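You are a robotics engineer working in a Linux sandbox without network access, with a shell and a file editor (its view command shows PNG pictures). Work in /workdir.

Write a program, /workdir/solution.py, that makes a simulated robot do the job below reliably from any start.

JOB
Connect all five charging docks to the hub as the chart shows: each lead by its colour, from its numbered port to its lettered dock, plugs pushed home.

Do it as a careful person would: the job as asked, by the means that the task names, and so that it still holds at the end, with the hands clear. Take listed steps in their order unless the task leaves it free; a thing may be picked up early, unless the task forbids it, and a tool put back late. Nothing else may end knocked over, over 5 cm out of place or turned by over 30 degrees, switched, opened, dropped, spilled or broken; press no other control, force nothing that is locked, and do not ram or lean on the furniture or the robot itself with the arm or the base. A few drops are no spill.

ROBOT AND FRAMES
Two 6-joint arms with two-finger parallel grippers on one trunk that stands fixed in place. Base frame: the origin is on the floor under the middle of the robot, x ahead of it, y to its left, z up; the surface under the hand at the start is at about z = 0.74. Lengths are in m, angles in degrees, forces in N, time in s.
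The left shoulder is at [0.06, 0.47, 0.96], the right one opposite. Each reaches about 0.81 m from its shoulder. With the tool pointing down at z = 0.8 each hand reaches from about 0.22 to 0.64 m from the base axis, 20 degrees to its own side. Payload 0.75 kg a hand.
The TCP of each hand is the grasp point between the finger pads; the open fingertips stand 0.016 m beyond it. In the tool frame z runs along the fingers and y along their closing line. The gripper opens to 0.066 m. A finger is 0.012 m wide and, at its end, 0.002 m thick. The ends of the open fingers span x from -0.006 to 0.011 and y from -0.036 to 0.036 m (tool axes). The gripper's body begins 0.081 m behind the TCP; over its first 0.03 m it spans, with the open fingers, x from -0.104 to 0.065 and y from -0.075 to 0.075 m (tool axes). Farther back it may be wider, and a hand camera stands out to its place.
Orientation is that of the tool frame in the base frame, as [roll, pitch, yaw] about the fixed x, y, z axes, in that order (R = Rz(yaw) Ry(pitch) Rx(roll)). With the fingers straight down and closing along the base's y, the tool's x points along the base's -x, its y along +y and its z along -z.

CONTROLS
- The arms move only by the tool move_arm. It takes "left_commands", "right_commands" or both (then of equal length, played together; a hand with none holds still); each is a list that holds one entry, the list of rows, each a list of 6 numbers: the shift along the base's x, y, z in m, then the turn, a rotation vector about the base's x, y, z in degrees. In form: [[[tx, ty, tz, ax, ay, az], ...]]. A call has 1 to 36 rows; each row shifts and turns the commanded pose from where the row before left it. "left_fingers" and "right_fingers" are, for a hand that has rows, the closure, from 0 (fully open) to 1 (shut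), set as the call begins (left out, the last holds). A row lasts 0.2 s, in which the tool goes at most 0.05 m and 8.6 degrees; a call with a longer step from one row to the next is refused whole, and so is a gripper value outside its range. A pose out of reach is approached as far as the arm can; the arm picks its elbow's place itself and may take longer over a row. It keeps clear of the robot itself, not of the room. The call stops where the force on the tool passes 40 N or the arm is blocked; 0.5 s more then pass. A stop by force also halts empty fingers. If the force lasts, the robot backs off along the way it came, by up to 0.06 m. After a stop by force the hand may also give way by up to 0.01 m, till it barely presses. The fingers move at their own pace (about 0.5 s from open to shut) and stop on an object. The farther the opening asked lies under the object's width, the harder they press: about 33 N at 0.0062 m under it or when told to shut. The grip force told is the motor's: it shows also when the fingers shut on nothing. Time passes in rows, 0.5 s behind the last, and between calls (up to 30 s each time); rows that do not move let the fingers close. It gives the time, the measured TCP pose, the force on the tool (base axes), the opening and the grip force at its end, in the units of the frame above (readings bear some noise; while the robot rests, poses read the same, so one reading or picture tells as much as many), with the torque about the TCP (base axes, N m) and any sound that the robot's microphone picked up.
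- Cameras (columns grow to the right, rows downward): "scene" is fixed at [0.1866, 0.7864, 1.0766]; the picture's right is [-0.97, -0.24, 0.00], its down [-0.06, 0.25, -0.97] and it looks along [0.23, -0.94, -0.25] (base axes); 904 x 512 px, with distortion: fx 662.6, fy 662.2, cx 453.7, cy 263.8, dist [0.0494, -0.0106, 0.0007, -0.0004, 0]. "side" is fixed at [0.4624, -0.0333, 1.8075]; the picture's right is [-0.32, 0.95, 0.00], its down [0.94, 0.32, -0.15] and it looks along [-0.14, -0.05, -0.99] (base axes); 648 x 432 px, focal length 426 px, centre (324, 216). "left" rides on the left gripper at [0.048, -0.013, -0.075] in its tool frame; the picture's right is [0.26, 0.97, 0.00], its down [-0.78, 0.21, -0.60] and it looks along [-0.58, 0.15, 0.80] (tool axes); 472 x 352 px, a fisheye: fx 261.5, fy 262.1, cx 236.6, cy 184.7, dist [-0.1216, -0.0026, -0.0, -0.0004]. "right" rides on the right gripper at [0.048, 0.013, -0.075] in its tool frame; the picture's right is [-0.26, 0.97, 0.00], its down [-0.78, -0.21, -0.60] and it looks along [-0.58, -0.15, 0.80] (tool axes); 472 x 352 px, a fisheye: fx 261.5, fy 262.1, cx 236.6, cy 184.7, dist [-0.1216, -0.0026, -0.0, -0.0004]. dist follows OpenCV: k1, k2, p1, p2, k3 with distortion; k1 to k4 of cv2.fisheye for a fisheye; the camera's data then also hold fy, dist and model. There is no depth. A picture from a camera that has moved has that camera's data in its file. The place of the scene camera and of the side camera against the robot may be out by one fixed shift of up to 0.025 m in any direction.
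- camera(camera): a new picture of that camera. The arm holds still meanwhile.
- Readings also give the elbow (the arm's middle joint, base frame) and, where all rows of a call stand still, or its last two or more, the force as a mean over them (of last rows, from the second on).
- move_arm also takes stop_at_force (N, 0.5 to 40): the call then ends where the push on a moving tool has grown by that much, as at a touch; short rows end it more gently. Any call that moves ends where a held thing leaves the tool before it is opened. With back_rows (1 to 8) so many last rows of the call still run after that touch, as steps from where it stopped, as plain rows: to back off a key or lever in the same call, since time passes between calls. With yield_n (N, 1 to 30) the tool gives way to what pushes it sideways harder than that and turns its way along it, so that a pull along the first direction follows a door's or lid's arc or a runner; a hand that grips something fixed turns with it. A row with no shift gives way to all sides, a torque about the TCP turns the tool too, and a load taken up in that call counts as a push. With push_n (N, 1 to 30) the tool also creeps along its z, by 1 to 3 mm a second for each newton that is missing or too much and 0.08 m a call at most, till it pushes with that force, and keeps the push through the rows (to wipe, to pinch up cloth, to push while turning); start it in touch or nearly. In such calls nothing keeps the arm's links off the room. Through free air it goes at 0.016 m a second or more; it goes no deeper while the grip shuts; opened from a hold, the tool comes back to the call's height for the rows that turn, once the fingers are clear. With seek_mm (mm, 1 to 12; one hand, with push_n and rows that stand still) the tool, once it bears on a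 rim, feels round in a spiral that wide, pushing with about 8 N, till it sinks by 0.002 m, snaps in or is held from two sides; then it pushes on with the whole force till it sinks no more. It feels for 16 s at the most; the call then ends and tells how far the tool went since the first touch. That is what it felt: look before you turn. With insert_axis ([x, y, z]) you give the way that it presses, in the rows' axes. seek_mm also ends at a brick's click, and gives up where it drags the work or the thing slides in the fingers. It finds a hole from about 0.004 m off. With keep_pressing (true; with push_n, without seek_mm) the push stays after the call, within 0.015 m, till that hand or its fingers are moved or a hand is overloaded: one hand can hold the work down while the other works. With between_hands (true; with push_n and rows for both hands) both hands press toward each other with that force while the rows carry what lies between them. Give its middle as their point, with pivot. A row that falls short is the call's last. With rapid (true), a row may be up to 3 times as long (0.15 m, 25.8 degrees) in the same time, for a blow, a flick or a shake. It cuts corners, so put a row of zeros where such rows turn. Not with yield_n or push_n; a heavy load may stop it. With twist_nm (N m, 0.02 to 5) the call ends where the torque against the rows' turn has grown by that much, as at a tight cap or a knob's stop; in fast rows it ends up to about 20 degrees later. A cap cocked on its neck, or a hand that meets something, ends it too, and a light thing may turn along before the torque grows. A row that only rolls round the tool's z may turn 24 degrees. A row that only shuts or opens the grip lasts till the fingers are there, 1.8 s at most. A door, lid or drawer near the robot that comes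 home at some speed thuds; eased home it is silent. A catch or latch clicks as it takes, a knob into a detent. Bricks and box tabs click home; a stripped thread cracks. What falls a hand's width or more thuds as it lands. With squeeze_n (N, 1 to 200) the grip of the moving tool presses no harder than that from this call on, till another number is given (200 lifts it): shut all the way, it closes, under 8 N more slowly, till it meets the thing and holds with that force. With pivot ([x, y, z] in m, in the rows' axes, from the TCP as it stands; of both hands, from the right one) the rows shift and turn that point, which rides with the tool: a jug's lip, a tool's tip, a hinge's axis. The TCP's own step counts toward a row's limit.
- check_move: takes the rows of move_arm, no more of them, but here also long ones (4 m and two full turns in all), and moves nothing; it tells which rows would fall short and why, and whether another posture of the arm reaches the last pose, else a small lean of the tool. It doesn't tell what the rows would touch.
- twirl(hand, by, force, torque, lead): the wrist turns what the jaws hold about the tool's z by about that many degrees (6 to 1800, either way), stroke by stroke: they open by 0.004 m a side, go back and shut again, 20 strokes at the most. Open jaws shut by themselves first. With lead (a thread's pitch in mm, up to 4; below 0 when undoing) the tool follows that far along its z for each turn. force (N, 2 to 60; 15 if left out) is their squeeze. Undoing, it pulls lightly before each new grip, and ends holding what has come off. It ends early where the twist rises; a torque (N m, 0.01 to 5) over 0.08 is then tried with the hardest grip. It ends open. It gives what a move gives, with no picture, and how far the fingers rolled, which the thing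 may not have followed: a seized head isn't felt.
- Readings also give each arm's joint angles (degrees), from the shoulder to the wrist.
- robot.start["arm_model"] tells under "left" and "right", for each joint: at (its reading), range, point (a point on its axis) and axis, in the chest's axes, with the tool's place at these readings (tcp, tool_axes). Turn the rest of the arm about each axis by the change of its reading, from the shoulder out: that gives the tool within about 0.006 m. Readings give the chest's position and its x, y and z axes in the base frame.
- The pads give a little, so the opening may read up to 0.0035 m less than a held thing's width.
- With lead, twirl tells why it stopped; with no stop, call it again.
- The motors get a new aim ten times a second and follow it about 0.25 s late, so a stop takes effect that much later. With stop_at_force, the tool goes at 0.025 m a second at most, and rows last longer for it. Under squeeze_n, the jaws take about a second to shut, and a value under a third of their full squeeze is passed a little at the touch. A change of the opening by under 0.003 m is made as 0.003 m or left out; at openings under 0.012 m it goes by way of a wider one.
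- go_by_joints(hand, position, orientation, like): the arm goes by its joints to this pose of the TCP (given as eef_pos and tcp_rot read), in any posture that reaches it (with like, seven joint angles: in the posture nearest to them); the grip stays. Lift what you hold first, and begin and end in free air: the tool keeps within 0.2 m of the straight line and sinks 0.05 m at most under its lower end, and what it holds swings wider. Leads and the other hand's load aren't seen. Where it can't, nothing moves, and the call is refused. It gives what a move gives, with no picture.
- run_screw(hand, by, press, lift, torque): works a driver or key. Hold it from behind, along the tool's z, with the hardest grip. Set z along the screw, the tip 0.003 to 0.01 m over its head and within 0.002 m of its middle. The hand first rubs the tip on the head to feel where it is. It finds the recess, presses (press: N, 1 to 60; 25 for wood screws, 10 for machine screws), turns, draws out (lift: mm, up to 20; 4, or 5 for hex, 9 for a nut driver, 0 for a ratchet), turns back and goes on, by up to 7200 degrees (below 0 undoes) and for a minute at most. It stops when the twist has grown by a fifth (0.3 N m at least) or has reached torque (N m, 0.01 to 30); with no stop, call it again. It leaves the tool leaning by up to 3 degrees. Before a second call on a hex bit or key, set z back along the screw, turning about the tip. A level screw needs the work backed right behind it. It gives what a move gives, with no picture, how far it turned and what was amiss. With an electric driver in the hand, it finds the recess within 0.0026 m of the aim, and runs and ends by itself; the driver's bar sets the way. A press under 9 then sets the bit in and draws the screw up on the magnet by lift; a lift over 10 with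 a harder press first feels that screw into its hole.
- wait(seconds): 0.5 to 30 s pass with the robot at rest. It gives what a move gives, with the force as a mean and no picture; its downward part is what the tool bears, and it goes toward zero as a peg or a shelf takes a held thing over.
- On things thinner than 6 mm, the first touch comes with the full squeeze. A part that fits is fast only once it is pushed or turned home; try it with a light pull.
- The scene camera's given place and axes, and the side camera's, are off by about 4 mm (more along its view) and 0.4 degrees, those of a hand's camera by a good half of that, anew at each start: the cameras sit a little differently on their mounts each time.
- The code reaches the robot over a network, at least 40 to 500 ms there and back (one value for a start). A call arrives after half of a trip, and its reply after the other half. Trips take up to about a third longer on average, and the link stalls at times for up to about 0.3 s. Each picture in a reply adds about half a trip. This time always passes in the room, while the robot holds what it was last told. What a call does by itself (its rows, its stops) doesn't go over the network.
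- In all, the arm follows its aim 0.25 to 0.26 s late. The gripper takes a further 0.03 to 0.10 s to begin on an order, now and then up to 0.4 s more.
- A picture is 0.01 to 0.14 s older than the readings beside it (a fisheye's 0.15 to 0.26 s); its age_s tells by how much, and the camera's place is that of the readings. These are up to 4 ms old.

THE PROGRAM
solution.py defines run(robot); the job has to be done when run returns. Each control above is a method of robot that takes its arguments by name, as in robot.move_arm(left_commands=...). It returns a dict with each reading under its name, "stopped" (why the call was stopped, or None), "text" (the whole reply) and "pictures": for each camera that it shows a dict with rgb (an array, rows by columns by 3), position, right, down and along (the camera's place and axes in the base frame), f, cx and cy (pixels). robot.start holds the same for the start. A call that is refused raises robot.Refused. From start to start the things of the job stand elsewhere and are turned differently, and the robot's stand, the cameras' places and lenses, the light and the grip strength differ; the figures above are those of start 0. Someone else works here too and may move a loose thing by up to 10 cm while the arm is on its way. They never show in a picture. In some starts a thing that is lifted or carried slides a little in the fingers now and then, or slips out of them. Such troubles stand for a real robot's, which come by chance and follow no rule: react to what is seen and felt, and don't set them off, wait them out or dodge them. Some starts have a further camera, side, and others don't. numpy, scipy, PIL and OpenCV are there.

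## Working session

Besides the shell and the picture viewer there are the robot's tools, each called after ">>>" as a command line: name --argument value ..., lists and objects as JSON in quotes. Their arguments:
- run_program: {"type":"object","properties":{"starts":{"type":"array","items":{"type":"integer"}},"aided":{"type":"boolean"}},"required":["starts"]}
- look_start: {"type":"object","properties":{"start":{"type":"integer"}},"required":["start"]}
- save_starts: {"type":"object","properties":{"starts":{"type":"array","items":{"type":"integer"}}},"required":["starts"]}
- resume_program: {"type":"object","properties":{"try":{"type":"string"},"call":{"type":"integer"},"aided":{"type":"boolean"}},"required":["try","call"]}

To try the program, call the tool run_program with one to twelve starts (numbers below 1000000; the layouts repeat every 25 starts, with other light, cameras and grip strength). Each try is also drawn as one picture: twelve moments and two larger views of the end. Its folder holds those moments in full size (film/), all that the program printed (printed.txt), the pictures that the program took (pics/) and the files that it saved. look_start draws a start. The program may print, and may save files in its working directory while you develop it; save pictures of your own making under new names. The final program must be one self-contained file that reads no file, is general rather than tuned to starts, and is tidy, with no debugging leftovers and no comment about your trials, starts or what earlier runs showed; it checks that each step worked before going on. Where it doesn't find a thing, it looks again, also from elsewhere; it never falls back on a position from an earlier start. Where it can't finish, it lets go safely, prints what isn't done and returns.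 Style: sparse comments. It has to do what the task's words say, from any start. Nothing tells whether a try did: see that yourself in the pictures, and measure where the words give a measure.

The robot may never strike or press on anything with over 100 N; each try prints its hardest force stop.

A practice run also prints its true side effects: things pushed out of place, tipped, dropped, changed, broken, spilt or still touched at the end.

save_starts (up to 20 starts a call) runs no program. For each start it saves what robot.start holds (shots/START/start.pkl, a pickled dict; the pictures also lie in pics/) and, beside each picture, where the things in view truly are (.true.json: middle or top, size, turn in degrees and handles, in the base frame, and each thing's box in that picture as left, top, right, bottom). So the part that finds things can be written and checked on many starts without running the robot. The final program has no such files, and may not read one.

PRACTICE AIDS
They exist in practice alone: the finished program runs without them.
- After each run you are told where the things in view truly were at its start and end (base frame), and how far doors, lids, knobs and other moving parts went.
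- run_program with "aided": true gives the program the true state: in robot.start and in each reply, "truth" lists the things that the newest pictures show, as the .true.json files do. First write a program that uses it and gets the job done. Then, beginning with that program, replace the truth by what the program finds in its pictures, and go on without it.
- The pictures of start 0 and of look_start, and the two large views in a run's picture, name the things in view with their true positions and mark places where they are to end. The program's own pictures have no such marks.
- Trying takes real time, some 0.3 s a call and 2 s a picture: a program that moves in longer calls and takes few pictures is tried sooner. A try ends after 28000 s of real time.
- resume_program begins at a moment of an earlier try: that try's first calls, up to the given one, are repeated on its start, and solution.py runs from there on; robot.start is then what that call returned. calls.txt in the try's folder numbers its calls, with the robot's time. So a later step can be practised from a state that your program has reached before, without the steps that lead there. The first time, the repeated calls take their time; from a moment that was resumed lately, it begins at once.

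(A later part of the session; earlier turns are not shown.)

```bash
cd /workdir; wc -l src/*.py; cat src/a_base.py src/b_arm.py
```

```text
  145 src/a_base.py
  155 src/b_arm.py
  174 src/c_view.py
  242 src/d_bench.py
  215 src/e_plugs.py
   87 src/f_read.py
  226 src/g_place.py
  255 src/h_hand.py
  235 src/i_order.py
  164 src/j_job.py
 1898 total
"""Connects the five charging docks to the hub as the chart shows, guided by the two hand cameras."""
import itertools
from collections import namedtuple

import cv2
import numpy as np
from scipy.ndimage import gaussian_filter1d
from scipy.optimize import linear_sum_assignment
from scipy.spatial.transform import Rotation

MM = 0.001
DEG = np.pi / 180
TABLE = 0.74
X, Y, Z = np.eye(3)


class Trouble(Exception):
    """A step did not work out."""


class Moved(Trouble):
    """A plug no longer lies as it did when the step was planned."""


# ---------------------------------------------------------------- geometry

def rot(vector):
    return cv2.Rodrigues(np.array(vector, float))[0]


def rotvec(matrix):
    return Rotation.from_matrix(matrix).as_rotvec()


def frame(place=(0, 0, 0), turn=np.eye(3)):
    pose = np.eye(4)
    pose[:3, :3], pose[:3, 3] = turn, place
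    return pose


def from_axes(place, axes):
    u, _, vt = np.linalg.svd(np.transpose(axes))
    return frame(place, u @ vt)


def inverse(pose):
    return frame(-pose[:3, 3] @ pose[:3, :3], pose[:3, :3].T)


def transform(pose, points):
    return np.asarray(points) @ pose[:3, :3].T + pose[:3, 3]


def shifted(pose, by):
    return frame(pose[:3, 3] + by, pose[:3, :3])


def twist(start, end):
    return np.r_[end[:3, 3] - start[:3, 3], rotvec(end[:3, :3] @ start[:3, :3].T)]


def twisted(pose, by):
    return frame(pose[:3, 3] + by[:3], rot(by[3:]) @ pose[:3, :3])


def heading(pose):
    return np.arctan2(pose[1, 0], pose[0, 0])


def tool_pose(place, yaw=0.0, pitch=0.0):
    """Fingers down, leaning ahead by pitch, with the camera behind them."""
    return frame(place, rot(yaw * Z) @ rot(-pitch * Y) @ np.diag([-1.0, 1.0, -1.0]))


def facing(tool):
    return np.arctan2(-tool[0, 1], tool[1, 1])


def unit(vectors):
    return vectors / (np.linalg.norm(vectors, axis=-1, keepdims=True) + 1e-12)


def ramp(value, low, high):
    return np.clip((value - low) / (high - low), 0, 1)


class Chain:
    """Kinematics of one arm."""
    JOINTS = [0, 1, 3, 4, 5, 6]
    REACH = 0.588

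    def __init__(self, start, side):
        model = start["arm_model"][side]
        chest = from_axes(start["chest position"], start["chest axes"])
        self.zero = np.radians(model["at"])[self.JOINTS]
        self.limits = np.radians(model["range"])[self.JOINTS]
        self.points = transform(chest, np.array(model["point"])[self.JOINTS])
        self.axes = unit(np.array(model["axis"])[self.JOINTS]) @ chest[:3, :3].T
        self.tool = chest @ from_axes(model["tcp"], model["tool_axes"])
        self.wrist = transform(inverse(self.tool), self.points[4])

    def forward(self, q):
        """The tool's pose and its Jacobian."""
        turn, shift, axes, points = np.eye(3), np.zeros(3), [], []
        for axis, point, angle in zip(self.axes, self.points, q - self.zero):
            axes.append(turn @ axis)
            points.append(turn @ point + shift)
            turn = turn @ rot(axis * angle)
            shift = points[-1] - turn @ point
        pose = frame(shift, turn) @ self.tool
        return pose, np.vstack([np.cross(axes, pose[:3, 3] - points).T, np.transpose(axes)])

    def solve(self, pose, q):
        q = np.array(q)
        for _ in range(40):
            now, jacobian = self.forward(q)
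            error = twist(now, pose)
            if np.abs(error).max() < 1e-6:
                break
            step = np.linalg.solve(jacobian.T @ jacobian + 1e-6 * np.eye(6), jacobian.T @ error)
            q += step * min(1, 0.5 / np.abs(step).max())
        if q[4] < 0:
            q[3:] = q[3] + np.pi, -q[4], q[5] + np.pi
        return (q + np.pi) % (2 * np.pi) - np.pi

    def stretch(self, pose):
        return np.linalg.norm(transform(pose, self.wrist) - self.points[1])

    def stages(self, start, end, q):
        """Poses on the line between two, turned so that the wrist neither straightens nor meets a limit."""
        first, last = self.solve(start, q), self.solve(end, q)
        shares = np.linspace(0, 1, int(np.abs(last - first)[3:].max() / (50 * DEG)) + 2)[1:-1]
        return [frame(start[:3, 3] + share * (end - start)[:3, 3], self.forward(first + share * (last - first))[0][:3, :3])
                for share in shares]

    def leeway(self, pose, q):
        """How far the posture is from full stretch, joint limits and a straight wrist; below 0 is unusable."""
        stretch = (self.REACH - self.stretch(pose)) / 0.03
        if stretch < 0:
            return stretch
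        q = self.solve(pose, q)
        if np.abs(twist(self.forward(q)[0], pose)).max() > 1e-4:
            return -1.0
        limit = np.minimum(q - self.limits[:, 0], self.limits[:, 1] - q).min()
        return min(stretch, (limit - 6 * DEG) / (15 * DEG), (q[4] - 12 * DEG) / (15 * DEG))


# ---------------------------------------------------------------- arm

class Arm:
    """Drives one soft arm to poses as its motors read them, making up for friction and sag."""
    PLAY = np.radians([0.28, 0.68, 0.42, 0.14, 0.07, 0.26])
    STIFFNESS = np.array([1.25, 3.5, 3.5, 1.2, 4.0, 1.0]) / DEG
    SCATTER = np.radians([0.1, 0.17, 0.22, 0.3, 0.25, 0.35])
    MOST_LOAD = 6.3 * DEG
    OPEN = 0.066

    def __init__(self, robot, side):
        self.robot, self.side = robot, side
        self.sign = 1 if side == "left" else -1
        self.chain, self.snapped = Chain(robot.start, side), False
        self.sense(robot.start)
        self.aim, self.way, self.slack = self.q.copy(), np.zeros(6), np.zeros(6)
        self.nominal = self.mount = inverse(self.pose) @ picture_pose(robot.start["pictures"][side])
        self.droop = np.r_[0, 0, 8 * MM, np.radians([0, -0.5, 0, -0.95, -0.3, 0])]
        self.droop_cov = np.diag(np.r_[np.full(3, 3 * MM), np.radians([1, 1, 0.5, 0.3, 0.3, 0.2])] ** 2)
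        self.rest = self.chain.solve(tool_pose((0.35, 0.25 * self.sign, 0.95), 0, 15 * DEG), self.q)

    def sense(self, reply):
        def reading(name):
            return reply[f"{self.side}_{name}"]
        turn = Rotation.from_euler("xyz", reading("tcp_rot"), degrees=True).as_matrix()
        self.pose = frame(reading("eef_pos"), turn)
        joints = np.radians(reading("joint angles"))[Chain.JOINTS]
        self.q, self.flipped = self.chain.solve(self.pose, joints), joints[4] < 0
        self.width, self.force = reading("width"), np.array(reading("wrist_force"))
        self.stopped = reply.get("stopped")
        self.snapped |= any("heard" in line and "snap" in line for line in reply.get("text", "").splitlines())

    def droop_terms(self, q):
        """Joint offsets from the aim, per unit of a fixed pose offset and of gravity's sag."""
        pose, jacobian = self.chain.forward(q)
        terms = np.zeros((6, 9))
        terms[:, :6] = np.linalg.solve(jacobian.T @ jacobian + 1e-5 * np.eye(6), jacobian.T)
        terms[:, 3:6] = terms[:, 3:6] @ pose[:3, :3]
        terms[[1, 2, 4], [6, 7, 8]] = jacobian[2, [1, 2, 4]] / [0.4, 0.4, 0.1]
        return terms

    def aim_for(self, q, way):
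        """The aim that leaves the joints at q when they come along way."""
        return q - self.droop_terms(q) @ self.droop + np.clip(way / (0.1 * DEG), -1, 1) * self.PLAY

    def send(self, aims, opening=None, still=0, **options):
        rows, last = [], self.chain.forward(self.aim)[0]
        for aim in aims:
            pose = self.chain.forward(aim)[0]
            step = twist(last, pose)
            count = int(max(np.linalg.norm(step[:3]) / 0.048, np.linalg.norm(step[3:]) / (8.3 * DEG))) + 1
            rows += [np.r_[step[:3], step[3:] / DEG] / count] * count
            last = pose
        rows = np.array(rows + [np.zeros(6)] * still)
        if opening is not None:
            options[f"{self.side}_fingers"] = float(1 - opening / self.OPEN)
        for part in np.array_split(rows, -(-len(rows) // 36)):
            try:
                reply = self.robot.move_arm(**{f"{self.side}_commands": [part.tolist()]}, **options)
            except self.robot.Refused as refusal:
                raise Trouble(f"a move was refused: {refusal}")
            self.sense(reply)
            if self.stopped or "out of reach" in reply["text"]:
                self.restart(1 if self.stopped else 4)
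                self.stopped = self.stopped or "out of reach"
                return
        if aims:
            self.aim = aims[-1]

    def restart(self, doubt):
        """After a move that was cut short, the aim is about where the arm stands."""
        self.aim, self.droop[:6] = self.q.copy(), 0
        self.droop_cov[:6, :6] += np.diag(np.r_[np.full(3, 2 * MM), np.full(3, 0.5 * DEG)] ** 2) * doubt ** 2

    def unflip(self):
        """Brings a wrist that has bent backward into its usual posture."""
        angles = Rotation.from_matrix(self.pose[:3, :3]).as_euler("xyz", degrees=True)
        try:
            self.sense(self.robot.go_by_joints(hand=self.side, position=self.pose[:3, 3].tolist(), orientation=angles.tolist(),
                                               like=np.insert(self.q / DEG, 2, 0).tolist()))
        except self.robot.Refused as refusal:
            raise Trouble(f"a move was refused: {refusal}")
        self.restart(4)

    def learn(self, way):
        moved = np.abs(way) > 0.1 * DEG
        terms = self.droop_terms(self.q)[moved]
        error = (self.q - self.aim + np.sign(way) * self.PLAY)[moved] - terms @ self.droop
        self.droop_cov += np.diag(np.r_[np.full(3, 0.25 * MM), np.full(3, 0.05 * DEG), np.zeros(3)] ** 2)
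        spread = terms @ self.droop_cov @ terms.T + np.diag(self.SCATTER[moved] ** 2)
        if error @ np.linalg.solve(spread, error) < 60:
            gain = self.droop_cov @ terms.T @ np.linalg.inv(spread)
            self.droop = self.droop + gain @ error
            self.droop_cov = self.droop_cov - gain @ terms @ self.droop_cov

    def move(self, *poses, step=0.035, opening=None, still=0, free=True):
        """Goes through the poses in straight lines, slowing toward the last."""
        path, last = [self.q], self.pose
        for pose in poses:
            if self.chain.stretch(pose) > Chain.REACH + 0.008:
                raise Trouble("a pose is out of reach")
            change = twist(last, pose)
            rows = max(np.linalg.norm(change[:3]) / step, np.linalg.norm(change[3:]) / (6.5 * DEG))
            easing = pose is poses[-1] and rows > 1.5
            count = int(rows * (1.5 if easing else 1)) + 1
            for t in np.arange(1, count + 1) / count:
                path.append(self.chain.solve(twisted(last, change * (t * t * (3 - 2 * t) if easing else t)), path[-1]))
            last = pose
        aims, way = [], np.zeros(6)
        for before, q in zip(path, path[1:]):
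            way = q - before + np.clip(way, -0.1 * DEG, 0.1 * DEG) * (np.abs(q - before) < 0.1 * DEG)
            aims.append(self.aim_for(q, way))
        self.send(aims, opening, still)
        if self.stopped:
            raise Trouble(f"the {self.side} arm was stopped: {self.stopped}")
        if free:
            self.learn(way if len(aims) > 1 else self.q - path[0])
        self.way, ran = np.sign(way), (np.abs(self.q - path[0]) > 0.15 * DEG) & free
        self.slack = np.where(ran, self.aim - self.q - self.way * self.PLAY, -self.droop_terms(self.q) @ self.droop)

    def creep(self, pose, rows=2, free=True):
        """A short step on from the last move, for which the joints are expected to trail as they just did."""
        q, before = self.chain.solve(pose, self.q), self.q
        self.way = np.where(np.abs(q - before) > 0.03 * DEG, np.sign(q - before), self.way)
        aim = q + self.slack + self.way * self.PLAY
        self.send([self.aim + (aim - self.aim) * (row + 1) / rows for row in range(rows)])
        ran = ((self.q - before) * self.way > 0.05 * DEG) & free
        self.slack += 0.5 * ran * (self.aim - self.q - self.way * self.PLAY - self.slack)

    def press(self, pose, push):
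        """Holds the pose and presses with the force push, slanting it where the shoulder is too weak."""
        q = self.chain.solve(pose, self.q)
        give = self.chain.forward(q)[1][:3] / self.STIFFNESS
        excess = push @ give[:, 0] - np.clip(push @ give[:, 0], -self.MOST_LOAD, self.MOST_LOAD)
        load = (push - excess / give[1, 0] * Y) @ give
        aim = q + self.slack + self.way * self.PLAY + load * min(1, self.MOST_LOAD / np.abs(load).max())
        self.send([(self.aim + aim) / 2, aim], still=1)

    def grip(self, opening):
        self.send([], opening, still=1)

    def picture(self):
        return self.robot.camera(camera=self.side)["pictures"][self.side]

    def view(self):
        """A new picture with the joint angles it belongs to; the fingers are masked."""
        picture = self.picture()
        view = View(picture, self.mount)
        self.pose = picture_pose(picture) @ inverse(self.nominal)
        self.q = self.chain.solve(self.pose, self.q)
        view.arm, view.q = self, self.q
        view.free[view.cover(fingers(np.eye(4), self.width), 3)] = 0
        return view
```

```bash
cd /workdir; cat src/h_hand.py
```

```text
# ---------------------------------------------------------------- handling one plug

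PAD = np.array([3.5, 0, 10]) * MM
PITCHES = np.radians([22, 28, 34, 15, 40, 8, 0, 46]).tolist()


def grasp_pose(shape, lying, pitch):
    """The tool's pose with the pads on the middle of a lying plug and the fingertips on the table."""
    pad, corner = transform(tool_pose((0, 0, 0), 0, pitch), [PAD, TIP_NEAR * MM])
    return lying @ tool_pose((-pad[0], 0, -corner[2] - shape.lift), 0, pitch)


def backed(tool, back, up):
    yaw = facing(tool)
    return shifted(tool, (-back * np.cos(yaw), -back * np.sin(yaw), up))


def easiest(errands, ease):
    """The errand that is easiest both to take up and by the given measure; None if none can be done."""
    rated = [(min(errand.ease, ease(errand)), errand) for errand in errands]
    rated = [(min(value, 0.45) - 1.3 * abs(errand.pitch - PITCHES[0]), errand) for value, errand in rated if value > 0.1]
    return max(rated, key=lambda pair: pair[0])[1] if rated else None


class Errand:
    """One arm takes one plug from the table, and plugs it in or lays it down elsewhere."""
    HOVER = 0.025, 0.06
    MARGIN, TIGHT_MARGIN = 15 * MM, 9 * MM

    def __init__(self, work, arm, plug, pitch):
        self.work, self.arm, self.plug, self.pitch = work, arm, plug, pitch
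        self.bench, self.shape = work.bench, plug.shape
        self.origin = self.taken = self.grasp = None
        self.ease = 1

    def ease_at(self, lying, berth=2.5 * MM):
        """The arm's leeway for taking the plug up there; -1 if the hand has no room."""
        tool = grasp_pose(self.shape, lying, self.pitch)
        leeway = self.work.leeway(self.arm, tool, backed(tool, *self.HOVER))
        poses = [backed(tool, back, up) for back, up in ((0, 0), (0, 0.02), self.HOVER) if leeway > -0.3]
        return leeway if all(self.work.clearance(pose, self.shape.width + self.TIGHT_MARGIN) > berth for pose in poses) else -1

    def ease_in(self):
        deep, home, back = (grasp_pose(self.shape, self.work.seated(self.plug, depth), self.pitch) for depth in (0.012, None, -0.03))
        return self.work.leeway(self.arm, deep, back) + 0.1 if self.work.clearance(home, self.shape.width, False) > 3 * MM else -1

    def clutter(self, lying):
        return sum(self.work.clutter(colour, lying) for colour in TINTS if colour != self.plug.colour)

    def opening(self, lying):
        partner = self.plug.partner.seen
        cramped = (self.clutter(lying) > 10 or partner and np.linalg.norm(partner.place - lying[:3, 3]) < 0.04
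                   or self.work.clearance(grasp_pose(self.shape, lying, self.pitch), self.shape.width + self.MARGIN) < 3 * MM)
        return self.shape.width + (self.TIGHT_MARGIN if cramped else self.MARGIN)

    def locate(self, lying, back, up):
        """Looks at the lying plug from above the fingers' place on it, and gives its pose."""
        if self.ease_at(lying, 0.5 * MM) < -0.2:
            raise Moved(f"{self.plug} has to be taken another way")
        before = self.plug.seen
        plan = self.work.scan(self.arm, backed(grasp_pose(self.shape, lying, self.pitch), back, up), self.opening(lying))
        seen = self.plug.seen
        if plan.neutral is None or not seen or np.linalg.norm(seen.place - before.place) > 0.025:
            raise Moved(f"{self.plug} is not where it was")
        fits = [fit_plug(plan.view, plan.neutral, self.plug.colour, self.plug.kind,
                         self.shape.lying(*seen.place[:2], heading(seen.pose), roll * DEG),
                         [3 * MM, 3 * MM, 1.5 * MM, (2 + abs(roll) / 3) * DEG, 2 * DEG, 6 * DEG])
                for roll in ((0, -25, 25) if self.plug.kind == "flat" else (0,))]
        pose, share = max(fits, key=lambda fit: fit[1] + 0.1 * (fit is fits[0]))
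        roll = 0 if pose is fits[0][0] else np.arcsin(pose[2, 1])
        note("  locate", seen.kind, f"score {seen.score:.2f} det {seen.detail:.1f} share {share:.2f} clutter {self.clutter(pose):.0f}", pose[:3, 3] * 1000, heading(pose) / DEG, "roll", roll / DEG, "moved", (pose[:3, 3] - before.place) * 1000)  # dev
        mark(plan.view, self.plug, pose)  # dev
        if seen is before and share < 0.5:
            self.plug.seen = None
            raise Moved(f"{self.plug} does not show from close by")
        return self.shape.lying(*pose[:2, 3], heading(pose), roll) if share > 0.4 else seen.pose

    def take(self):
        lying = self.locate(self.locate(self.plug.seen.pose, *self.HOVER), 0, 0.018)
        tool = grasp_pose(self.shape, lying, self.pitch)
        tool = shifted(tool, abs(tool[2, 1]) * (self.arm.width - 0.8 * self.shape.width) / 2 * Z)
        self.work.move(self.arm, shifted(tool, 7 * MM * Z), step=0.008)
        self.work.creep(self.arm, shifted(tool, -1.5 * MM * Z), 3, free=False)
        note("  down", twist(tool, self.bench.true(self.arm))[:3] * 1000, self.arm.force)  # dev
        if self.bench.true(self.arm)[2, 3] - tool[2, 3] > 4.5 * MM:
            raise Trouble(f"the fingers have come down on something beside {self.plug}")
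        if self.arm.force[2] > 9:
            self.work.creep(self.arm, shifted(self.bench.true(self.arm), 0.5 * MM * Z), 1, free=False)
            note("  eased", twist(tool, self.bench.true(self.arm))[:3] * 1000, self.arm.force)  # dev
        self.close_on(lying)
        self.origin, self.plug.seen = lying, None
        self.work.move(self.arm, backed(tool, 0.004, 0.012), backed(tool, 0.02, 0.045), step=0.02, still=1)
        self.inspect()

    def close_on(self, lying):
        tool, ahead = self.bench.true(self.arm), lying[:3, 0]
        ideal = grasp_pose(self.shape, np.eye(4), np.arcsin(tool[:3, 2] @ ahead))
        along = (lying[:3, 3] - tool[:3, 3]) @ ahead + ideal[0, 3]
        self.taken = self.grasp = inverse(ideal) @ frame(along * X)
        self.arm.grip(0)
        if not self.holds():
            self.grasp = None
            raise Trouble(f"the grip on {self.plug} is not right ({self.arm.width / MM:.1f} mm)")

    def holds(self):
        return abs(self.arm.width - (self.shape.width - 1.2 * MM)) < 1.4 * MM

    def inspect(self):
        """Finds by a picture how the plug sits between the fingers."""
        if not self.holds():
            raise Trouble(f"{self.plug} has slipped from the fingers")
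        view = self.work.look(self.arm, [transform(self.grasp, body) for body in self.shape.bodies + [self.shape.stub]])
        tool = self.bench.true(self.arm)
        view.free[view.cover([transform(tool @ self.grasp, self.shape.rear)], 4)] = 1

        def fit(start, spread, reaches):
            return fit_plug(view, self.work.neutral[self.arm], self.plug.colour, self.plug.kind, tool @ self.taken,
                            np.multiply(spread, [MM] * 3 + [DEG] * 3), tool @ start, reaches)

        pose, share = fit(self.grasp, (1.5, 0.3, 0.4, 1, 1.2, 1), (5, 3, 2, 2))
        if share < 0.6:
            starts = [self.grasp @ frame((x * MM, 0, z * MM)) for x in (-4, 0, 4) for z in (-3, 0, 3)]
            slid, better = max((fit(start, (4, 0.4, 3, 1, 8, 1.5), (7, 5, 3, 2, 2)) for start in starts), key=lambda f: f[1])
            note("  wide", f"{share:.2f} {better:.2f}", twist(np.eye(4), inverse(tool @ self.taken) @ slid) / ([MM] * 3 + [DEG] * 3))  # dev
            if better > share + 0.15:
                pose, share, self.taken = slid, better, inverse(tool) @ slid
        note("  inspect", f"share {share:.2f}", twist(np.eye(4), inverse(tool @ self.taken) @ pose) / ([MM] * 3 + [DEG] * 3), f"w {self.arm.width * 1000:.1f}")  # dev
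        mark(view, self.plug, pose)  # dev
        if share < 0.25:
            raise Trouble(f"{self.plug} does not show between the fingers")
        self.grasp = inverse(tool) @ pose

    def tool_for(self, pose):
        """The tool's pose that gives the held plug this place and direction."""
        tool = pose @ inverse(self.grasp)
        if self.plug.kind == "round":
            tool = pose @ frame(turn=rot(-np.arcsin(tool[2, 1]) * X)) @ inverse(self.grasp)
        return tool

    def tip(self, q=None):
        """Where the held plug's tip is from the mouth of its socket."""
        tool = self.bench.tool(self.arm, self.arm.q if q is None else q)[0]
        return transform(tool @ self.grasp, self.shape.tip) - self.work.socket(self.plug)

    def at(self, depth, aside):
        return self.tool_for(shifted(self.work.seated(self.plug, depth), aside * (0, 1, 1)))

    def approach(self, depth, aside):
        """A pose on the way in, which slants so that the shoulder keeps turning."""
        return self.at(depth, aside + 0.2 * (depth + 2 * MM) * self.arm.sign * Y)

    def next_aim(self, touches):
        """The likeliest place of the socket, given where the tip has met the housing and where it has entered."""
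        grid = np.mgrid[:1, -6:6.1:0.25, -6:6.1:0.25].reshape(3, -1).T * MM
        belief = (1 + ((grid[:, 1:] / (1.0 * MM, 1.2 * MM)) ** 2).sum(1) / 4) ** -3
        for q, entered in touches:
            near = ramp(np.linalg.norm((grid - self.tip(q))[:, 1:] / (1.2, 1), axis=1), 1.4 * MM, 0.6 * MM)
            belief *= 0.1 + near if entered else 1.07 - near
        return grid[blur(belief.reshape(49, 49), 3).argmax()]

    def push_in(self, aside, entered=False):
        """Presses ahead, lightly at first and firmly once the tip has entered; tells whether it has.

        The hand tends to rise under the push, which would tip the plug between the fingers, so it also bears down.
        """
        tips, self.arm.snapped = [], False
        for push in (4, 12, 17, 21, 24, 27, 30, 32):
            tip = self.tip()
            level = tips[min(1, len(tips) - 1)] if tips else tip
            down = self.shape.rise * (push - 4) + 2.5 * np.clip((tip - level)[2] / MM, -2, 2)
            line = (0, tip[1], level[2]) if entered else aside
            pose, ahead = (self.bench.reading_for(self.arm, self.at(tip[0] + on, np.array(line))) for on in (0, 5 * MM))
            self.arm.press(pose, push * unit(ahead[:3, 3] - pose[:3, 3]) - down * Z)
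            note("    push", push, self.tip() * 1000, self.arm.force, "SNAP" * self.arm.snapped, (self.arm.stopped or "")[:60])  # dev
            tips.append(self.tip())
            advance = tips[-1][0] - tips[0][0]
            entered = entered or self.arm.snapped or advance > 0.8 * MM or (push > 4 and tips[-1][0] > 3 * MM)
            if self.arm.snapped or self.arm.stopped or not self.holds() or tips[-1][0] > self.shape.travel + 6 * MM:
                break
            if not entered and (push > 12 or push == 12 and advance < 0.3 * MM):
                break
        return entered

    def insert(self):
        touches, aside, jams = [], np.zeros(3), 0
        stretched = ramp(self.arm.chain.stretch(self.at(0, aside)), 0.53, 0.56)
        lead = np.array([0, 0.9 * stretched * self.arm.sign, 0.5]) * MM
        for _ in range(8):
            if self.work.leeway(self.arm, self.at(0, aside)) < -0.3:
                raise Trouble(f"{self.plug} sits askew between the fingers")
            if not touches:
                self.work.travel(self.arm, self.approach(-0.028, 3 * MM * Z))
                self.inspect()
            self.work.move(self.arm, self.approach(-0.012, aside + lead), step=0.008, still=1)
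            self.inspect()
            aside = self.next_aim(touches)
            for depth in (-8, -4):
                self.work.creep(self.arm, self.approach(depth * MM, aside + lead))
            note("   aim", aside * 1000, "tip", self.tip() * 1000, "lead", lead * 1000, stretched)  # dev
            if np.linalg.norm((self.tip() - aside)[1:]) > 8 * MM:
                raise Trouble(f"something holds {self.plug} back")
            self.work.creep(self.arm, self.approach(2 * MM, aside + lead), 3, free=False)
            note("   touch", self.tip() * 1000)  # dev
            touch, miss = self.arm.q, (self.tip() - aside) * (0, 1, 1)
            entered = self.push_in(aside + lead / 2)
            here = self.tip()
            if self.arm.snapped or not self.holds():
                return self.finish()
            touches.append((touch, entered))
            jams += entered
            lead = np.clip(lead - 0.35 * np.clip(miss, -2 * MM, 2 * MM), -2.5 * MM, 2.5 * MM)
            aside = self.next_aim(touches)
            self.work.move(self.arm, self.at(-0.004, here), self.approach(-0.022, aside), step=0.012, free=False)
            if jams > 2 or entered and abs(here[2] - self.tip(touch)[2]) > 3 * MM:
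                break
        raise Trouble(f"{self.plug} does not go into its socket")

    def finish(self):
        """Eases off, lets go and looks whether the plug has stayed home."""
        self.work.creep(self.arm, self.bench.true(self.arm), free=False)
        note("   home", self.tip() * 1000, self.arm.force)  # dev
        self.plug.home = True
        self.let_go(self.TIGHT_MARGIN)
        gap = self.work.gap(self.work.scan(self.arm).view, self.plug)
        self.plug.doubted = gap is None or gap > 2.2 * MM

    def push_home(self, gap):
        """Takes hold of a plug that stands out of its socket and presses it in."""
        standing = shifted(self.work.seated(self.plug), -gap * X)
        tool = grasp_pose(self.shape, standing, self.pitch)
        self.work.move(self.arm, backed(tool, 0.004, 0.016), opening=self.shape.width + self.TIGHT_MARGIN)
        self.work.move(self.arm, backed(tool, 0.002, 0.005), step=0.008)
        self.work.creep(self.arm, tool, free=False)
        self.close_on(standing)
        self.push_in(self.tip(), entered=True)
        self.finish()

    def let_go(self, margin):
        self.arm.grip(self.shape.width + margin)
        self.grasp, tool = None, self.bench.true(self.arm)
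        self.work.move(self.arm, backed(tool, 0.004, 0.016), backed(tool, 0.02, 0.05), step=0.015, still=1, free=False)

    def lay(self, lying):
        tool = grasp_pose(self.shape, lying, self.pitch)
        self.work.travel(self.arm, shifted(tool, 0.03 * Z))
        self.work.look(self.arm, [transform(self.grasp, body) for body in self.shape.bodies + [self.shape.stub]])
        if not self.holds():
            raise Trouble(f"{self.plug} has slipped from the fingers")
        lowest = min(transform(tool, TIP_NEAR * MM)[2], transform(tool @ self.grasp, self.shape.grip)[:, 2].min())
        self.work.move(self.arm, shifted(tool, (TABLE + 0.5 * MM - lowest) * Z), step=0.012, free=False)
        self.let_go(self.MARGIN)
        self.plug.last = lying
        self.work.scan(self.arm)
```

```bash
cd /workdir; cat src/i_order.py src/j_job.py
```

```text
# ---------------------------------------------------------------- the order of moves

Move = namedtuple("Move", "errand spot ready", defaults=(None, 0))


def hull(*groups):
    return cv2.convexHull(np.float32(np.concatenate(groups) / MM))


def outside(region, place):
    """How far a place lies outside a convex region."""
    return -cv2.pointPolygonTest(region, (place[0] / MM, place[1] / MM), True) * MM


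def behind(pose, distance):
    return pose[:2, 3] - distance * pose[:2, 0]


def tail(pose, length):
    return hull([pose[:2, 3], behind(pose, length)])


class Planner:
    """Chooses moves, each an errand and a spot on the table to lay its plug on, or None for the plug's socket.

    Leads with short ways come first, and flat plugs before round ones. Plugs that a lead would sweep or cover are set
    aside beforehand. Leads with long ways are walked, plug by plug, along the lane behind the finished ones.
    """
    LENGTH, TAIL, LEASH, LANE = 0.42, 0.06, 0.265, 0.205

    def __init__(self, work):
        self.work, self.lane, self.waiting = work, work.bench.front() - self.LANE, set()
        self.leads = sorted(zip(work.plugs[::2], work.plugs[1::2]), key=lambda lead: sum(abs(self.way(plug)) for plug in lead))
        middle = tool_pose((self.lane, 0, TABLE), 0, PITCHES[0])
        self.reach = {arm: Chain.REACH + arm.chain.stretch(middle) - arm.chain.stretch(work.bench.reading_for(arm, middle))
                      for arm in work.arms}

    def way(self, plug):
        return self.work.socket(plug)[1] - self.work.pose_of(plug)[1, 3]

    def footprint(self, first, second):
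        """The corners of the area that a lead takes up with its plugs in these poses."""
        depth = 0.19 * np.sqrt(max(0.1, 1 - (np.linalg.norm(first[:2, 3] - second[:2, 3]) / self.LENGTH) ** 2))
        return np.array([behind(pose, back) for pose in (first, second) for back in (-0.015, depth)])

    def area(self, plug):
        return self.footprint(self.work.pose_of(plug), self.work.pose_of(plug.partner))

    def claim(self, lead):
        """All that a lead will pass over until it is connected."""
        final = self.footprint(*map(self.work.seated, lead))
        walked = not any(plug.home for plug in lead) and min(abs(self.way(plug)) for plug in lead) > 0.18
        return hull(self.area(lead[0]), final, final - (0.12 * walked, 0))

    def pull(self, plug, pose):
        """How far the other end of its lead is dragged when a plug is brought to a pose."""
        return np.linalg.norm(behind(pose, self.TAIL) - behind(self.work.pose_of(plug.partner), self.TAIL)) - self.LEASH

    def spare(self, errands, spot):
        """Roughly how much reach the best of the errands has left on a spot."""
        tools = {errand.pitch: tool_pose(spot[:3, 3] + 0.012 * Z, heading(spot), errand.pitch) for errand in errands}
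        return max([self.reach[errand.arm] - errand.arm.chain.stretch(tools[errand.pitch]) for errand in errands] + [-1])

    def readiness(self, plug, spot):
        """From 0 to 1, how surely the plug can go straight from a spot to its socket, even if it swings a little."""
        errands = [errand for errand in self.work.inserters(plug) if self.spare([errand], spot) > 0]
        swung = [spot @ frame(turn=rot(swing * DEG * Z)) for swing in (-10, 10)]
        return np.mean([next((1 for errand in errands if errand.ease_at(pose) > 0.25), 0) for pose in swung])

    def spots(self, plug, xs):
        """Poses on the table, turned the way that the cable lets a plug lie there, each with what speaks against it."""
        work, ys, partner = self.work, self.work.bench.places()[:, 1], self.work.pose_of(plug.partner)
        others = [other for other in work.plugs if other is not plug and not other.home]
        arches = [hull(self.area(flat)) for flat, _ in self.leads if flat.home and flat.partner.home]
        litter = blur(sum(layer for colour, layer in work.cables.items() if colour != plug.colour), 11)
        for x in xs:
            for y in np.arange(max(ys.min() - 0.22, -0.56), min(ys.max() + 0.24, 0.56), 0.01):
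                away = (x, y) - partner[:2, 3]
                chord, span = np.arctan2(away[1], away[0]), min(np.linalg.norm(away), 0.33)
                slack = 1 - span / self.LENGTH
                friction = np.interp(span, (0.16, 0.21), (18, -12 if plug.partner.home else -4)) * DEG
                spot = plug.shape.lying(x, y, np.sign(chord) * max(0, abs(chord) - slack ** 0.5 * (2 + 0.3 * slack) - friction))
                cost = 4 * max(0, self.pull(plug, spot)) + 0.4 * sample(litter, Plan.cells(spot[:3, 3]))
                cost += sum(4 * max(0, 0.06 - np.linalg.norm(work.pose_of(other)[:2, 3] - (x, y))) for other in others)
                cost += 4 * max(0, 0.03 - outside(tail(spot, 0.1), partner[:2, 3]), 0.03 - outside(tail(partner, 0.1), (x, y)))
                cost += sum(3 * max(0, 0.025 - outside(arch, (x, y))) for arch in arches)
                yield cost, spot

    def overtakes(self, plug, spot, berth=0.0):
        partner = self.work.pose_of(plug.partner)[1, 3]
        return not plug.partner.home and (spot[1, 3] - partner) * np.sign(self.work.pose_of(plug)[1, 3] - partner) < berth

    def in_order(self, plug):
        """Whether a lead's ends lie the same way round as their sockets, so that they need not cross."""
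        now, final = (place(plug)[1, 3] - place(plug.partner)[1, 3] for place in (self.work.pose_of, self.work.seated))
        return now * final > 0

    def best_move(self, plug, rated, worth):
        """The move to the best of the rated spots that an arm can bring the plug to; readiness counts by worth."""
        takers, best, move = self.work.takers(plug), np.inf, None
        rated = [(cost, spot) for cost, spot in sorted(rated, key=lambda pair: pair[0]) if self.spare(takers, spot) > 0.012]
        for cost, spot in rated[:70]:
            if cost - worth < best:
                ready = self.readiness(plug, spot)
                for limit in (70, 45) if cost - worth * ready < best else ():
                    lying = plug.shape.lying(*spot[:2, 3], np.clip(heading(spot), -limit * DEG, limit * DEG))
                    errand = easiest(takers, lambda errand: errand.ease_at(lying))
                    if errand:
                        best, move = cost - worth * ready, Move(errand, lying, ready)
                    if errand or abs(heading(spot)) < 45 * DEG:
                        break
        return move

    def insertion(self, plug):
        errand = easiest(self.work.takers(plug), Errand.ease_in)
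        return errand and Move(errand)

    def walk(self, plug, berth=0.06):
        """A move along the lane that brings a plug nearer to its socket or within reach of the arm that serves it."""
        goal = self.work.socket(plug)[1]
        move = self.best_move(plug, [(cost + abs(spot[1, 3] - goal) + 0.5 * abs(spot[0, 3] - self.lane), spot)
                                     for cost, spot in self.spots(plug, self.lane + np.array([-0.025, 0, 0.03]))
                                     if not self.overtakes(plug, spot, berth)
                                     and all(abs(spot[1, 3] - y) > 0.035 for y in plug.tried)], 0.1)
        if move and (abs(move.spot[1, 3] - goal) < abs(self.way(plug)) - 0.04 or move.ready == 1 and not self.insertion(plug)):
            return move

    def advance(self, plug):
        """The next move of a plug, or of its lead's other end where that has to go first."""
        insertion, partner, seated = self.insertion(plug), plug.partner, self.work.seated(plug)
        follows = not partner.home and self.way(partner) * self.way(plug) > 0 and abs(self.way(partner)) > 0.15
        early = self.pull(plug, seated) > 0.025 or self.in_order(plug) and self.overtakes(plug, seated, -0.015)
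        if insertion and not (follows and early):
            return insertion
        walkers = [partner, plug] if insertion else [plug] + [partner] * bool(follows)
        for walker in sorted(walkers, key=lambda walker: len(walker.tried)):
            move = self.walk(walker)
            if move:
                return move
        move = insertion or not self.in_order(plug) and self.walk(plug, -1)
        if not move and not partner.home and self.pull(partner, self.work.seated(partner)) < 0.025:
            move = self.insertion(partner)
        return move or self.walk(plug, -1) or not partner.home and self.walk(partner, -1)

    def lies_under(self, plug, other):
        """Whether a plug's lead lies under that of another."""
        return (self.work.upper.get(frozenset((plug.colour, other.colour))) == other.colour
                and cv2.intersectConvexConvex(hull(self.area(plug)), hull(self.area(other)))[0] > 0)

    def in_the_way(self, move):
        """The loose plugs that a move would sweep or cover, the outermost first."""
        work, plug = self.work, move.errand.plug
        target = work.seated(plug) if move.spot is None else move.spot
        after = self.footprint(target, work.pose_of(plug.partner))
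        found = [other for other in work.plugs if other.seen and other.colour != plug.colour and outside(
            hull(after) if self.lies_under(other, plug) else hull(after, self.area(plug)), other.seen.place) < 0.022]
        if plug.partner.seen and move.spot is None and outside(tail(target, 0.14), plug.partner.seen.place) < 0.03:
            found.append(plug.partner)
        return sorted(found, key=lambda other: -abs(other.seen.place[1] - after[:, 1].mean()))

    def uncover(self, plug):
        """A move that draws another lead off to one side, so that lifting the plug will not hook the two together."""
        work = self.work
        for lead in self.leads:
            if (lead[0].colour in self.waiting or not self.lies_under(plug, lead[0])
                    or outside(hull(self.area(lead[0])), plug.seen.place) > 0.008):
                continue
            self.waiting.add(plug.colour)
            own = np.array([work.pose_of(end)[1, 3] for end in (plug, plug.partner)])
            side = np.sign(sum(work.pose_of(end)[1, 3] for end in lead) - own.sum() + 0.4 * self.way(lead[0]))
            near, far = sorted(lead, key=lambda end: side * work.pose_of(end)[1, 3])
            limits = {far: max(side * own) + 0.11, near: max(side * own) + 0.045}
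            ends = [end for end in limits if end.seen and (end is near or side * end.seen.place[1] < limits[end] - 0.02)]
            for end in ends[::-1]:
                if self.next_plug() in lead and side * work.socket(end)[1] > limits[end]:
                    return self.cleared(self.advance(end))
            for end in ends:
                return self.set_aside(end, lambda y: side * y > limits[end])

    def set_aside(self, plug, allowed=None):
        """A move that takes a plug out of the way of the leads before it, or first what lies on its lead."""
        work, here, due = self.work, plug.seen.place, self.next_plug()
        if plug.asides > 2:
            return None
        others = [other for other in work.plugs if other.seen and other.colour != plug.colour]
        rank = {lead[0].colour: rank for rank, lead in enumerate(self.leads)}
        move = self.uncover(plug)
        for other in sorted(others, key=lambda other: -abs(other.seen.place[1] - here[1])):
            if (not move and rank[other.colour] > rank[plug.colour] and self.lies_under(plug, other)
                    and outside(hull(self.area(plug)), other.seen.place) < 0.015):
                move = self.set_aside(other)
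        if move:
            return move
        claims = [self.claim(lead) for lead in self.leads[:rank[plug.colour]] if not all(end.home for end in lead)]
        if plug is due.partner and not allowed:
            claims.append(tail(work.seated(due), 0.14))
        tops = [hull(self.area(other)) for other in others if other.kind == "flat" and self.lies_under(plug, other)]
        rated = []
        for cost, spot in self.spots(plug, self.lane + np.array([-0.04, -0.02, 0, 0.04, 0.08, 0.12])):
            place, covered = spot[:2, 3], hull(self.footprint(spot, work.pose_of(plug.partner)))
            if not allowed or allowed(place[1]):
                cost += np.linalg.norm(place - here[:2]) + 0.12 * self.overtakes(plug, spot) + 0.03 * abs(heading(spot))
                cost += sum(6 * max(0, 0.04 - outside(claim, place)) for claim in claims)
                cost += 0.06 * sum(outside(top, place) < 0.01 for top in tops)
                cost += sum(0.2 if other.colour in self.waiting else 0.06 for other in others
                            if outside(covered, other.seen.place) < 0.015)
                rated.append((cost, spot))
        move = self.best_move(plug, rated, 0.04)
        if move and np.linalg.norm(move.spot[:2, 3] - here[:2]) > 0.015:
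            plug.asides += 1
            return move

    def cleared(self, move):
        """The move, or one that has to come before it."""
        first = move and self.uncover(move.errand.plug)
        for other in self.in_the_way(move) if move else []:
            if not first and other.colour not in self.waiting:
                first = self.set_aside(other)
        return first or move

    def next_plug(self):
        return next((plug for lead in self.leads for plug in lead if not plug.home), None)

    def next_move(self):
        self.waiting.clear()
        return self.cleared(self.advance(self.next_plug()))

    def note_lift(self, plug):
        """A lifted lead comes down on top of the others, unless it still runs under one."""
        plug.partner.tried = []
        for other, _ in self.leads:
            if other.colour != plug.colour and not self.lies_under(plug, other):
                self.work.upper[frozenset((plug.colour, other.colour))] = plug.colour


# ---------------------------------------------------------------- the job

class Job(Workplace):
    PATIENCE = 8

    def __init__(self, robot):
        super().__init__(robot)
        self.upper, self.known_inserters, self.known_takers = {}, {}, {}

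    def errands(self, plug):
        return [Errand(self, arm, plug, pitch) for pitch in PITCHES for arm in self.arms]

    def inserters(self, plug):
        if plug not in self.known_inserters:
            self.known_inserters[plug] = [errand for errand in self.errands(plug) if errand.ease_in() > 0.1]
        return self.known_inserters[plug]

    def takers(self, plug):
        if plug not in self.known_takers:
            errands = self.errands(plug) if plug.seen else []
            for errand in errands:
                errand.ease = errand.ease_at(plug.seen.pose)
            self.known_takers[plug] = [errand for errand in errands if errand.ease > 0.1]
        return self.known_takers[plug]

    def scan_from(self, x, y, z, pitch):
        arm = max(self.arms, key=lambda arm: arm.sign * y + 0.02 * (arm not in self.parked))
        pose = tool_pose((x, y, z), 0, pitch)
        return self.scan(arm, pose, Arm.OPEN) if self.leeway(arm, pose) > -0.1 else None

    def search(self, plug, looks):
        """Looks for a plug, first near where it was."""
        ys, near = self.bench.places()[:, 1], self.pose_of(plug)[:2, 3]
        stations = [(x, y, z) for x, z in ((0.33, 0.9), (0.26, 0.88), (0.4, 0.87))
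                    for y in np.arange(ys.min() - 0.15 + 0.03 * (plug.failures % 3), ys.max() + 0.2, 0.09)]
        stations.sort(key=lambda station: np.hypot(station[0] + 0.05 - near[0], station[1] - near[1]))
        for station in stations[:looks]:
            if not (plug.seen and plug.seen.score > 0.66):
                self.scan_from(*station, (15 if abs(station[1]) < 0.2 else 5) * DEG)

    def examine_crossings(self, planner):
        """Looks which lead lies on top wherever a plug lies within another lead."""
        for first, second in itertools.combinations([lead[0] for lead in planner.leads], 2):
            inside = [end for lead, other in ((first, second), (second, first)) for end in (lead, lead.partner)
                      if outside(hull(planner.area(other)), self.pose_of(end)[:2, 3]) < 0.022]
            evidence = 0
            for x, aside in ((0.25, 0), (0.3, 0.04), (0.25, -0.04)):
                if inside and abs(evidence) < 0.4:
                    plan = self.scan_from(x, np.mean([behind(self.pose_of(end), 0.1)[1] for end in inside]) + aside, 0.86, 5 * DEG)
                    evidence += plan.overlap(first.colour, second.colour) if plan else 0
            if inside: note("crossing", first.colour, second.colour, f"{evidence:.2f}")  # dev
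            if abs(evidence) > 0.1:
                self.upper[frozenset((first.colour, second.colour))] = (first if evidence > 0 else second).colour

    def handle(self, planner, errand, spot):
        """Carries a plug to its socket, or to the pose spot on the table."""
        plug = errand.plug
        note(plug, plug.label, errand.arm.side, round(errand.pitch / DEG), "from", plug.seen.place * 1000, round(heading(plug.seen.pose) / DEG), "via", None if spot is None else (spot[:2, 3] * 1000, round(heading(spot) / DEG)))  # dev
        try:
            errand.take()
            planner.note_lift(plug)
            self.cables[plug.colour][:], self.sharpness[:] = 0, 2.2
            if spot is None:
                errand.insert()
            else:
                errand.lay(spot)
                plug.tried.append(spot[1, 3])
        except Moved:
            raise
        except Trouble:
            self.recover(errand)
            raise

    def recover(self, errand):
        """Lays a plug that is still in the hand back where it was, or else lifts the empty hand clear."""
        arm, plug, tool = errand.arm, errand.plug, self.bench.true(errand.arm)
        if errand.grasp is not None and errand.origin is not None and errand.holds():
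            self.move(arm, shifted(tool, min(0, self.bench.front() - 0.05 - tool[0, 3]) * X), step=0.012, free=False)
            return errand.lay(errand.origin)
        if errand.origin is not None and not plug.home:
            plug.last = errand.shape.lying(*tool[:2, 3], facing(tool))
            plug.home = np.linalg.norm(tool[:3, 3] - self.socket(plug)) < 0.06
        plug.doubted = plug.home
        errand.let_go(Errand.TIGHT_MARGIN)
        self.scan(arm)

    def verify(self, plug):
        """Looks closely whether a plug is home, and presses it in if it stands out."""
        errand = easiest(self.errands(plug), Errand.ease_in)
        tool, colouring = grasp_pose(plug.shape, self.seated(plug), errand.pitch), 0
        for back, aside in ((0.02, 0), (0.035, 0.025), (0.01, -0.02)):
            view = self.scan(errand.arm, shifted(backed(tool, back, 0.05), aside * errand.arm.sign * Y), 0.04).view
            gap, colouring = self.gap(view, plug), colouring + self.colouring(view, plug) / 3
            if gap is not None and gap < 2.2 * MM:
                break
        plug.doubted = False
        if gap is None and colouring < 0.5:
            plug.home, plug.last = False, self.seated(plug, -0.04)
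            raise Trouble(f"{plug} has come out")
        if gap is not None and gap > 2.2 * MM:
            plug.failures += 1
            try:
                errand.push_home(gap)
            except Trouble:
                self.recover(errand)
                raise

    def step(self, planner, plug):
        """Makes the next move toward connecting a plug."""
        for other in self.plugs:
            if not other.home and not other.seen and (other is plug or other.failures < 2):
                self.search(other, 40 if other is plug else 5)
                other.failures += not other.seen
        self.known_takers = {}
        move = planner.next_move()
        if not move:
            plug.seen, plug.tried = None, []
            raise Trouble(f"{plug} cannot be taken up")
        self.handle(planner, move.errand, move.spot)
        overhead()  # dev

    def connect(self):
        for plug in self.plugs:
            self.search(plug, 6)
        planner, checked = Planner(self), False
        self.examine_crossings(planner)
        for _ in range(90):
            doubted = [plug for plug in self.plugs if plug.home and plug.doubted and plug.failures < self.PATIENCE]
            plug = min(doubted, key=lambda plug: self.socket(plug)[1]) if doubted else planner.next_plug()
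            if checked if plug is None else plug.failures >= self.PATIENCE:
                return
            if overtime(): return  # dev
            try:
                if doubted:
                    self.verify(plug)
                elif plug:
                    checked = False
                    self.step(planner, plug)
                else:
                    checked = True
                    for plug in self.plugs:
                        plug.doubted = True
            except Trouble as trouble:
                print(trouble)
                plug.failures += 0.25 if isinstance(trouble, Moved) else 1


def run(robot):
    job = Job(robot)
    try:
        job.survey()
        job.connect()
    except Trouble as trouble:
        print(trouble)
    for arm in job.arms:
        try:
            job.park(arm)
        except Trouble as trouble:
            print(trouble)
    for plug in job.plugs:
        if not plug.home or plug.doubted:
            print(f"not done: {plug} is not home")
```

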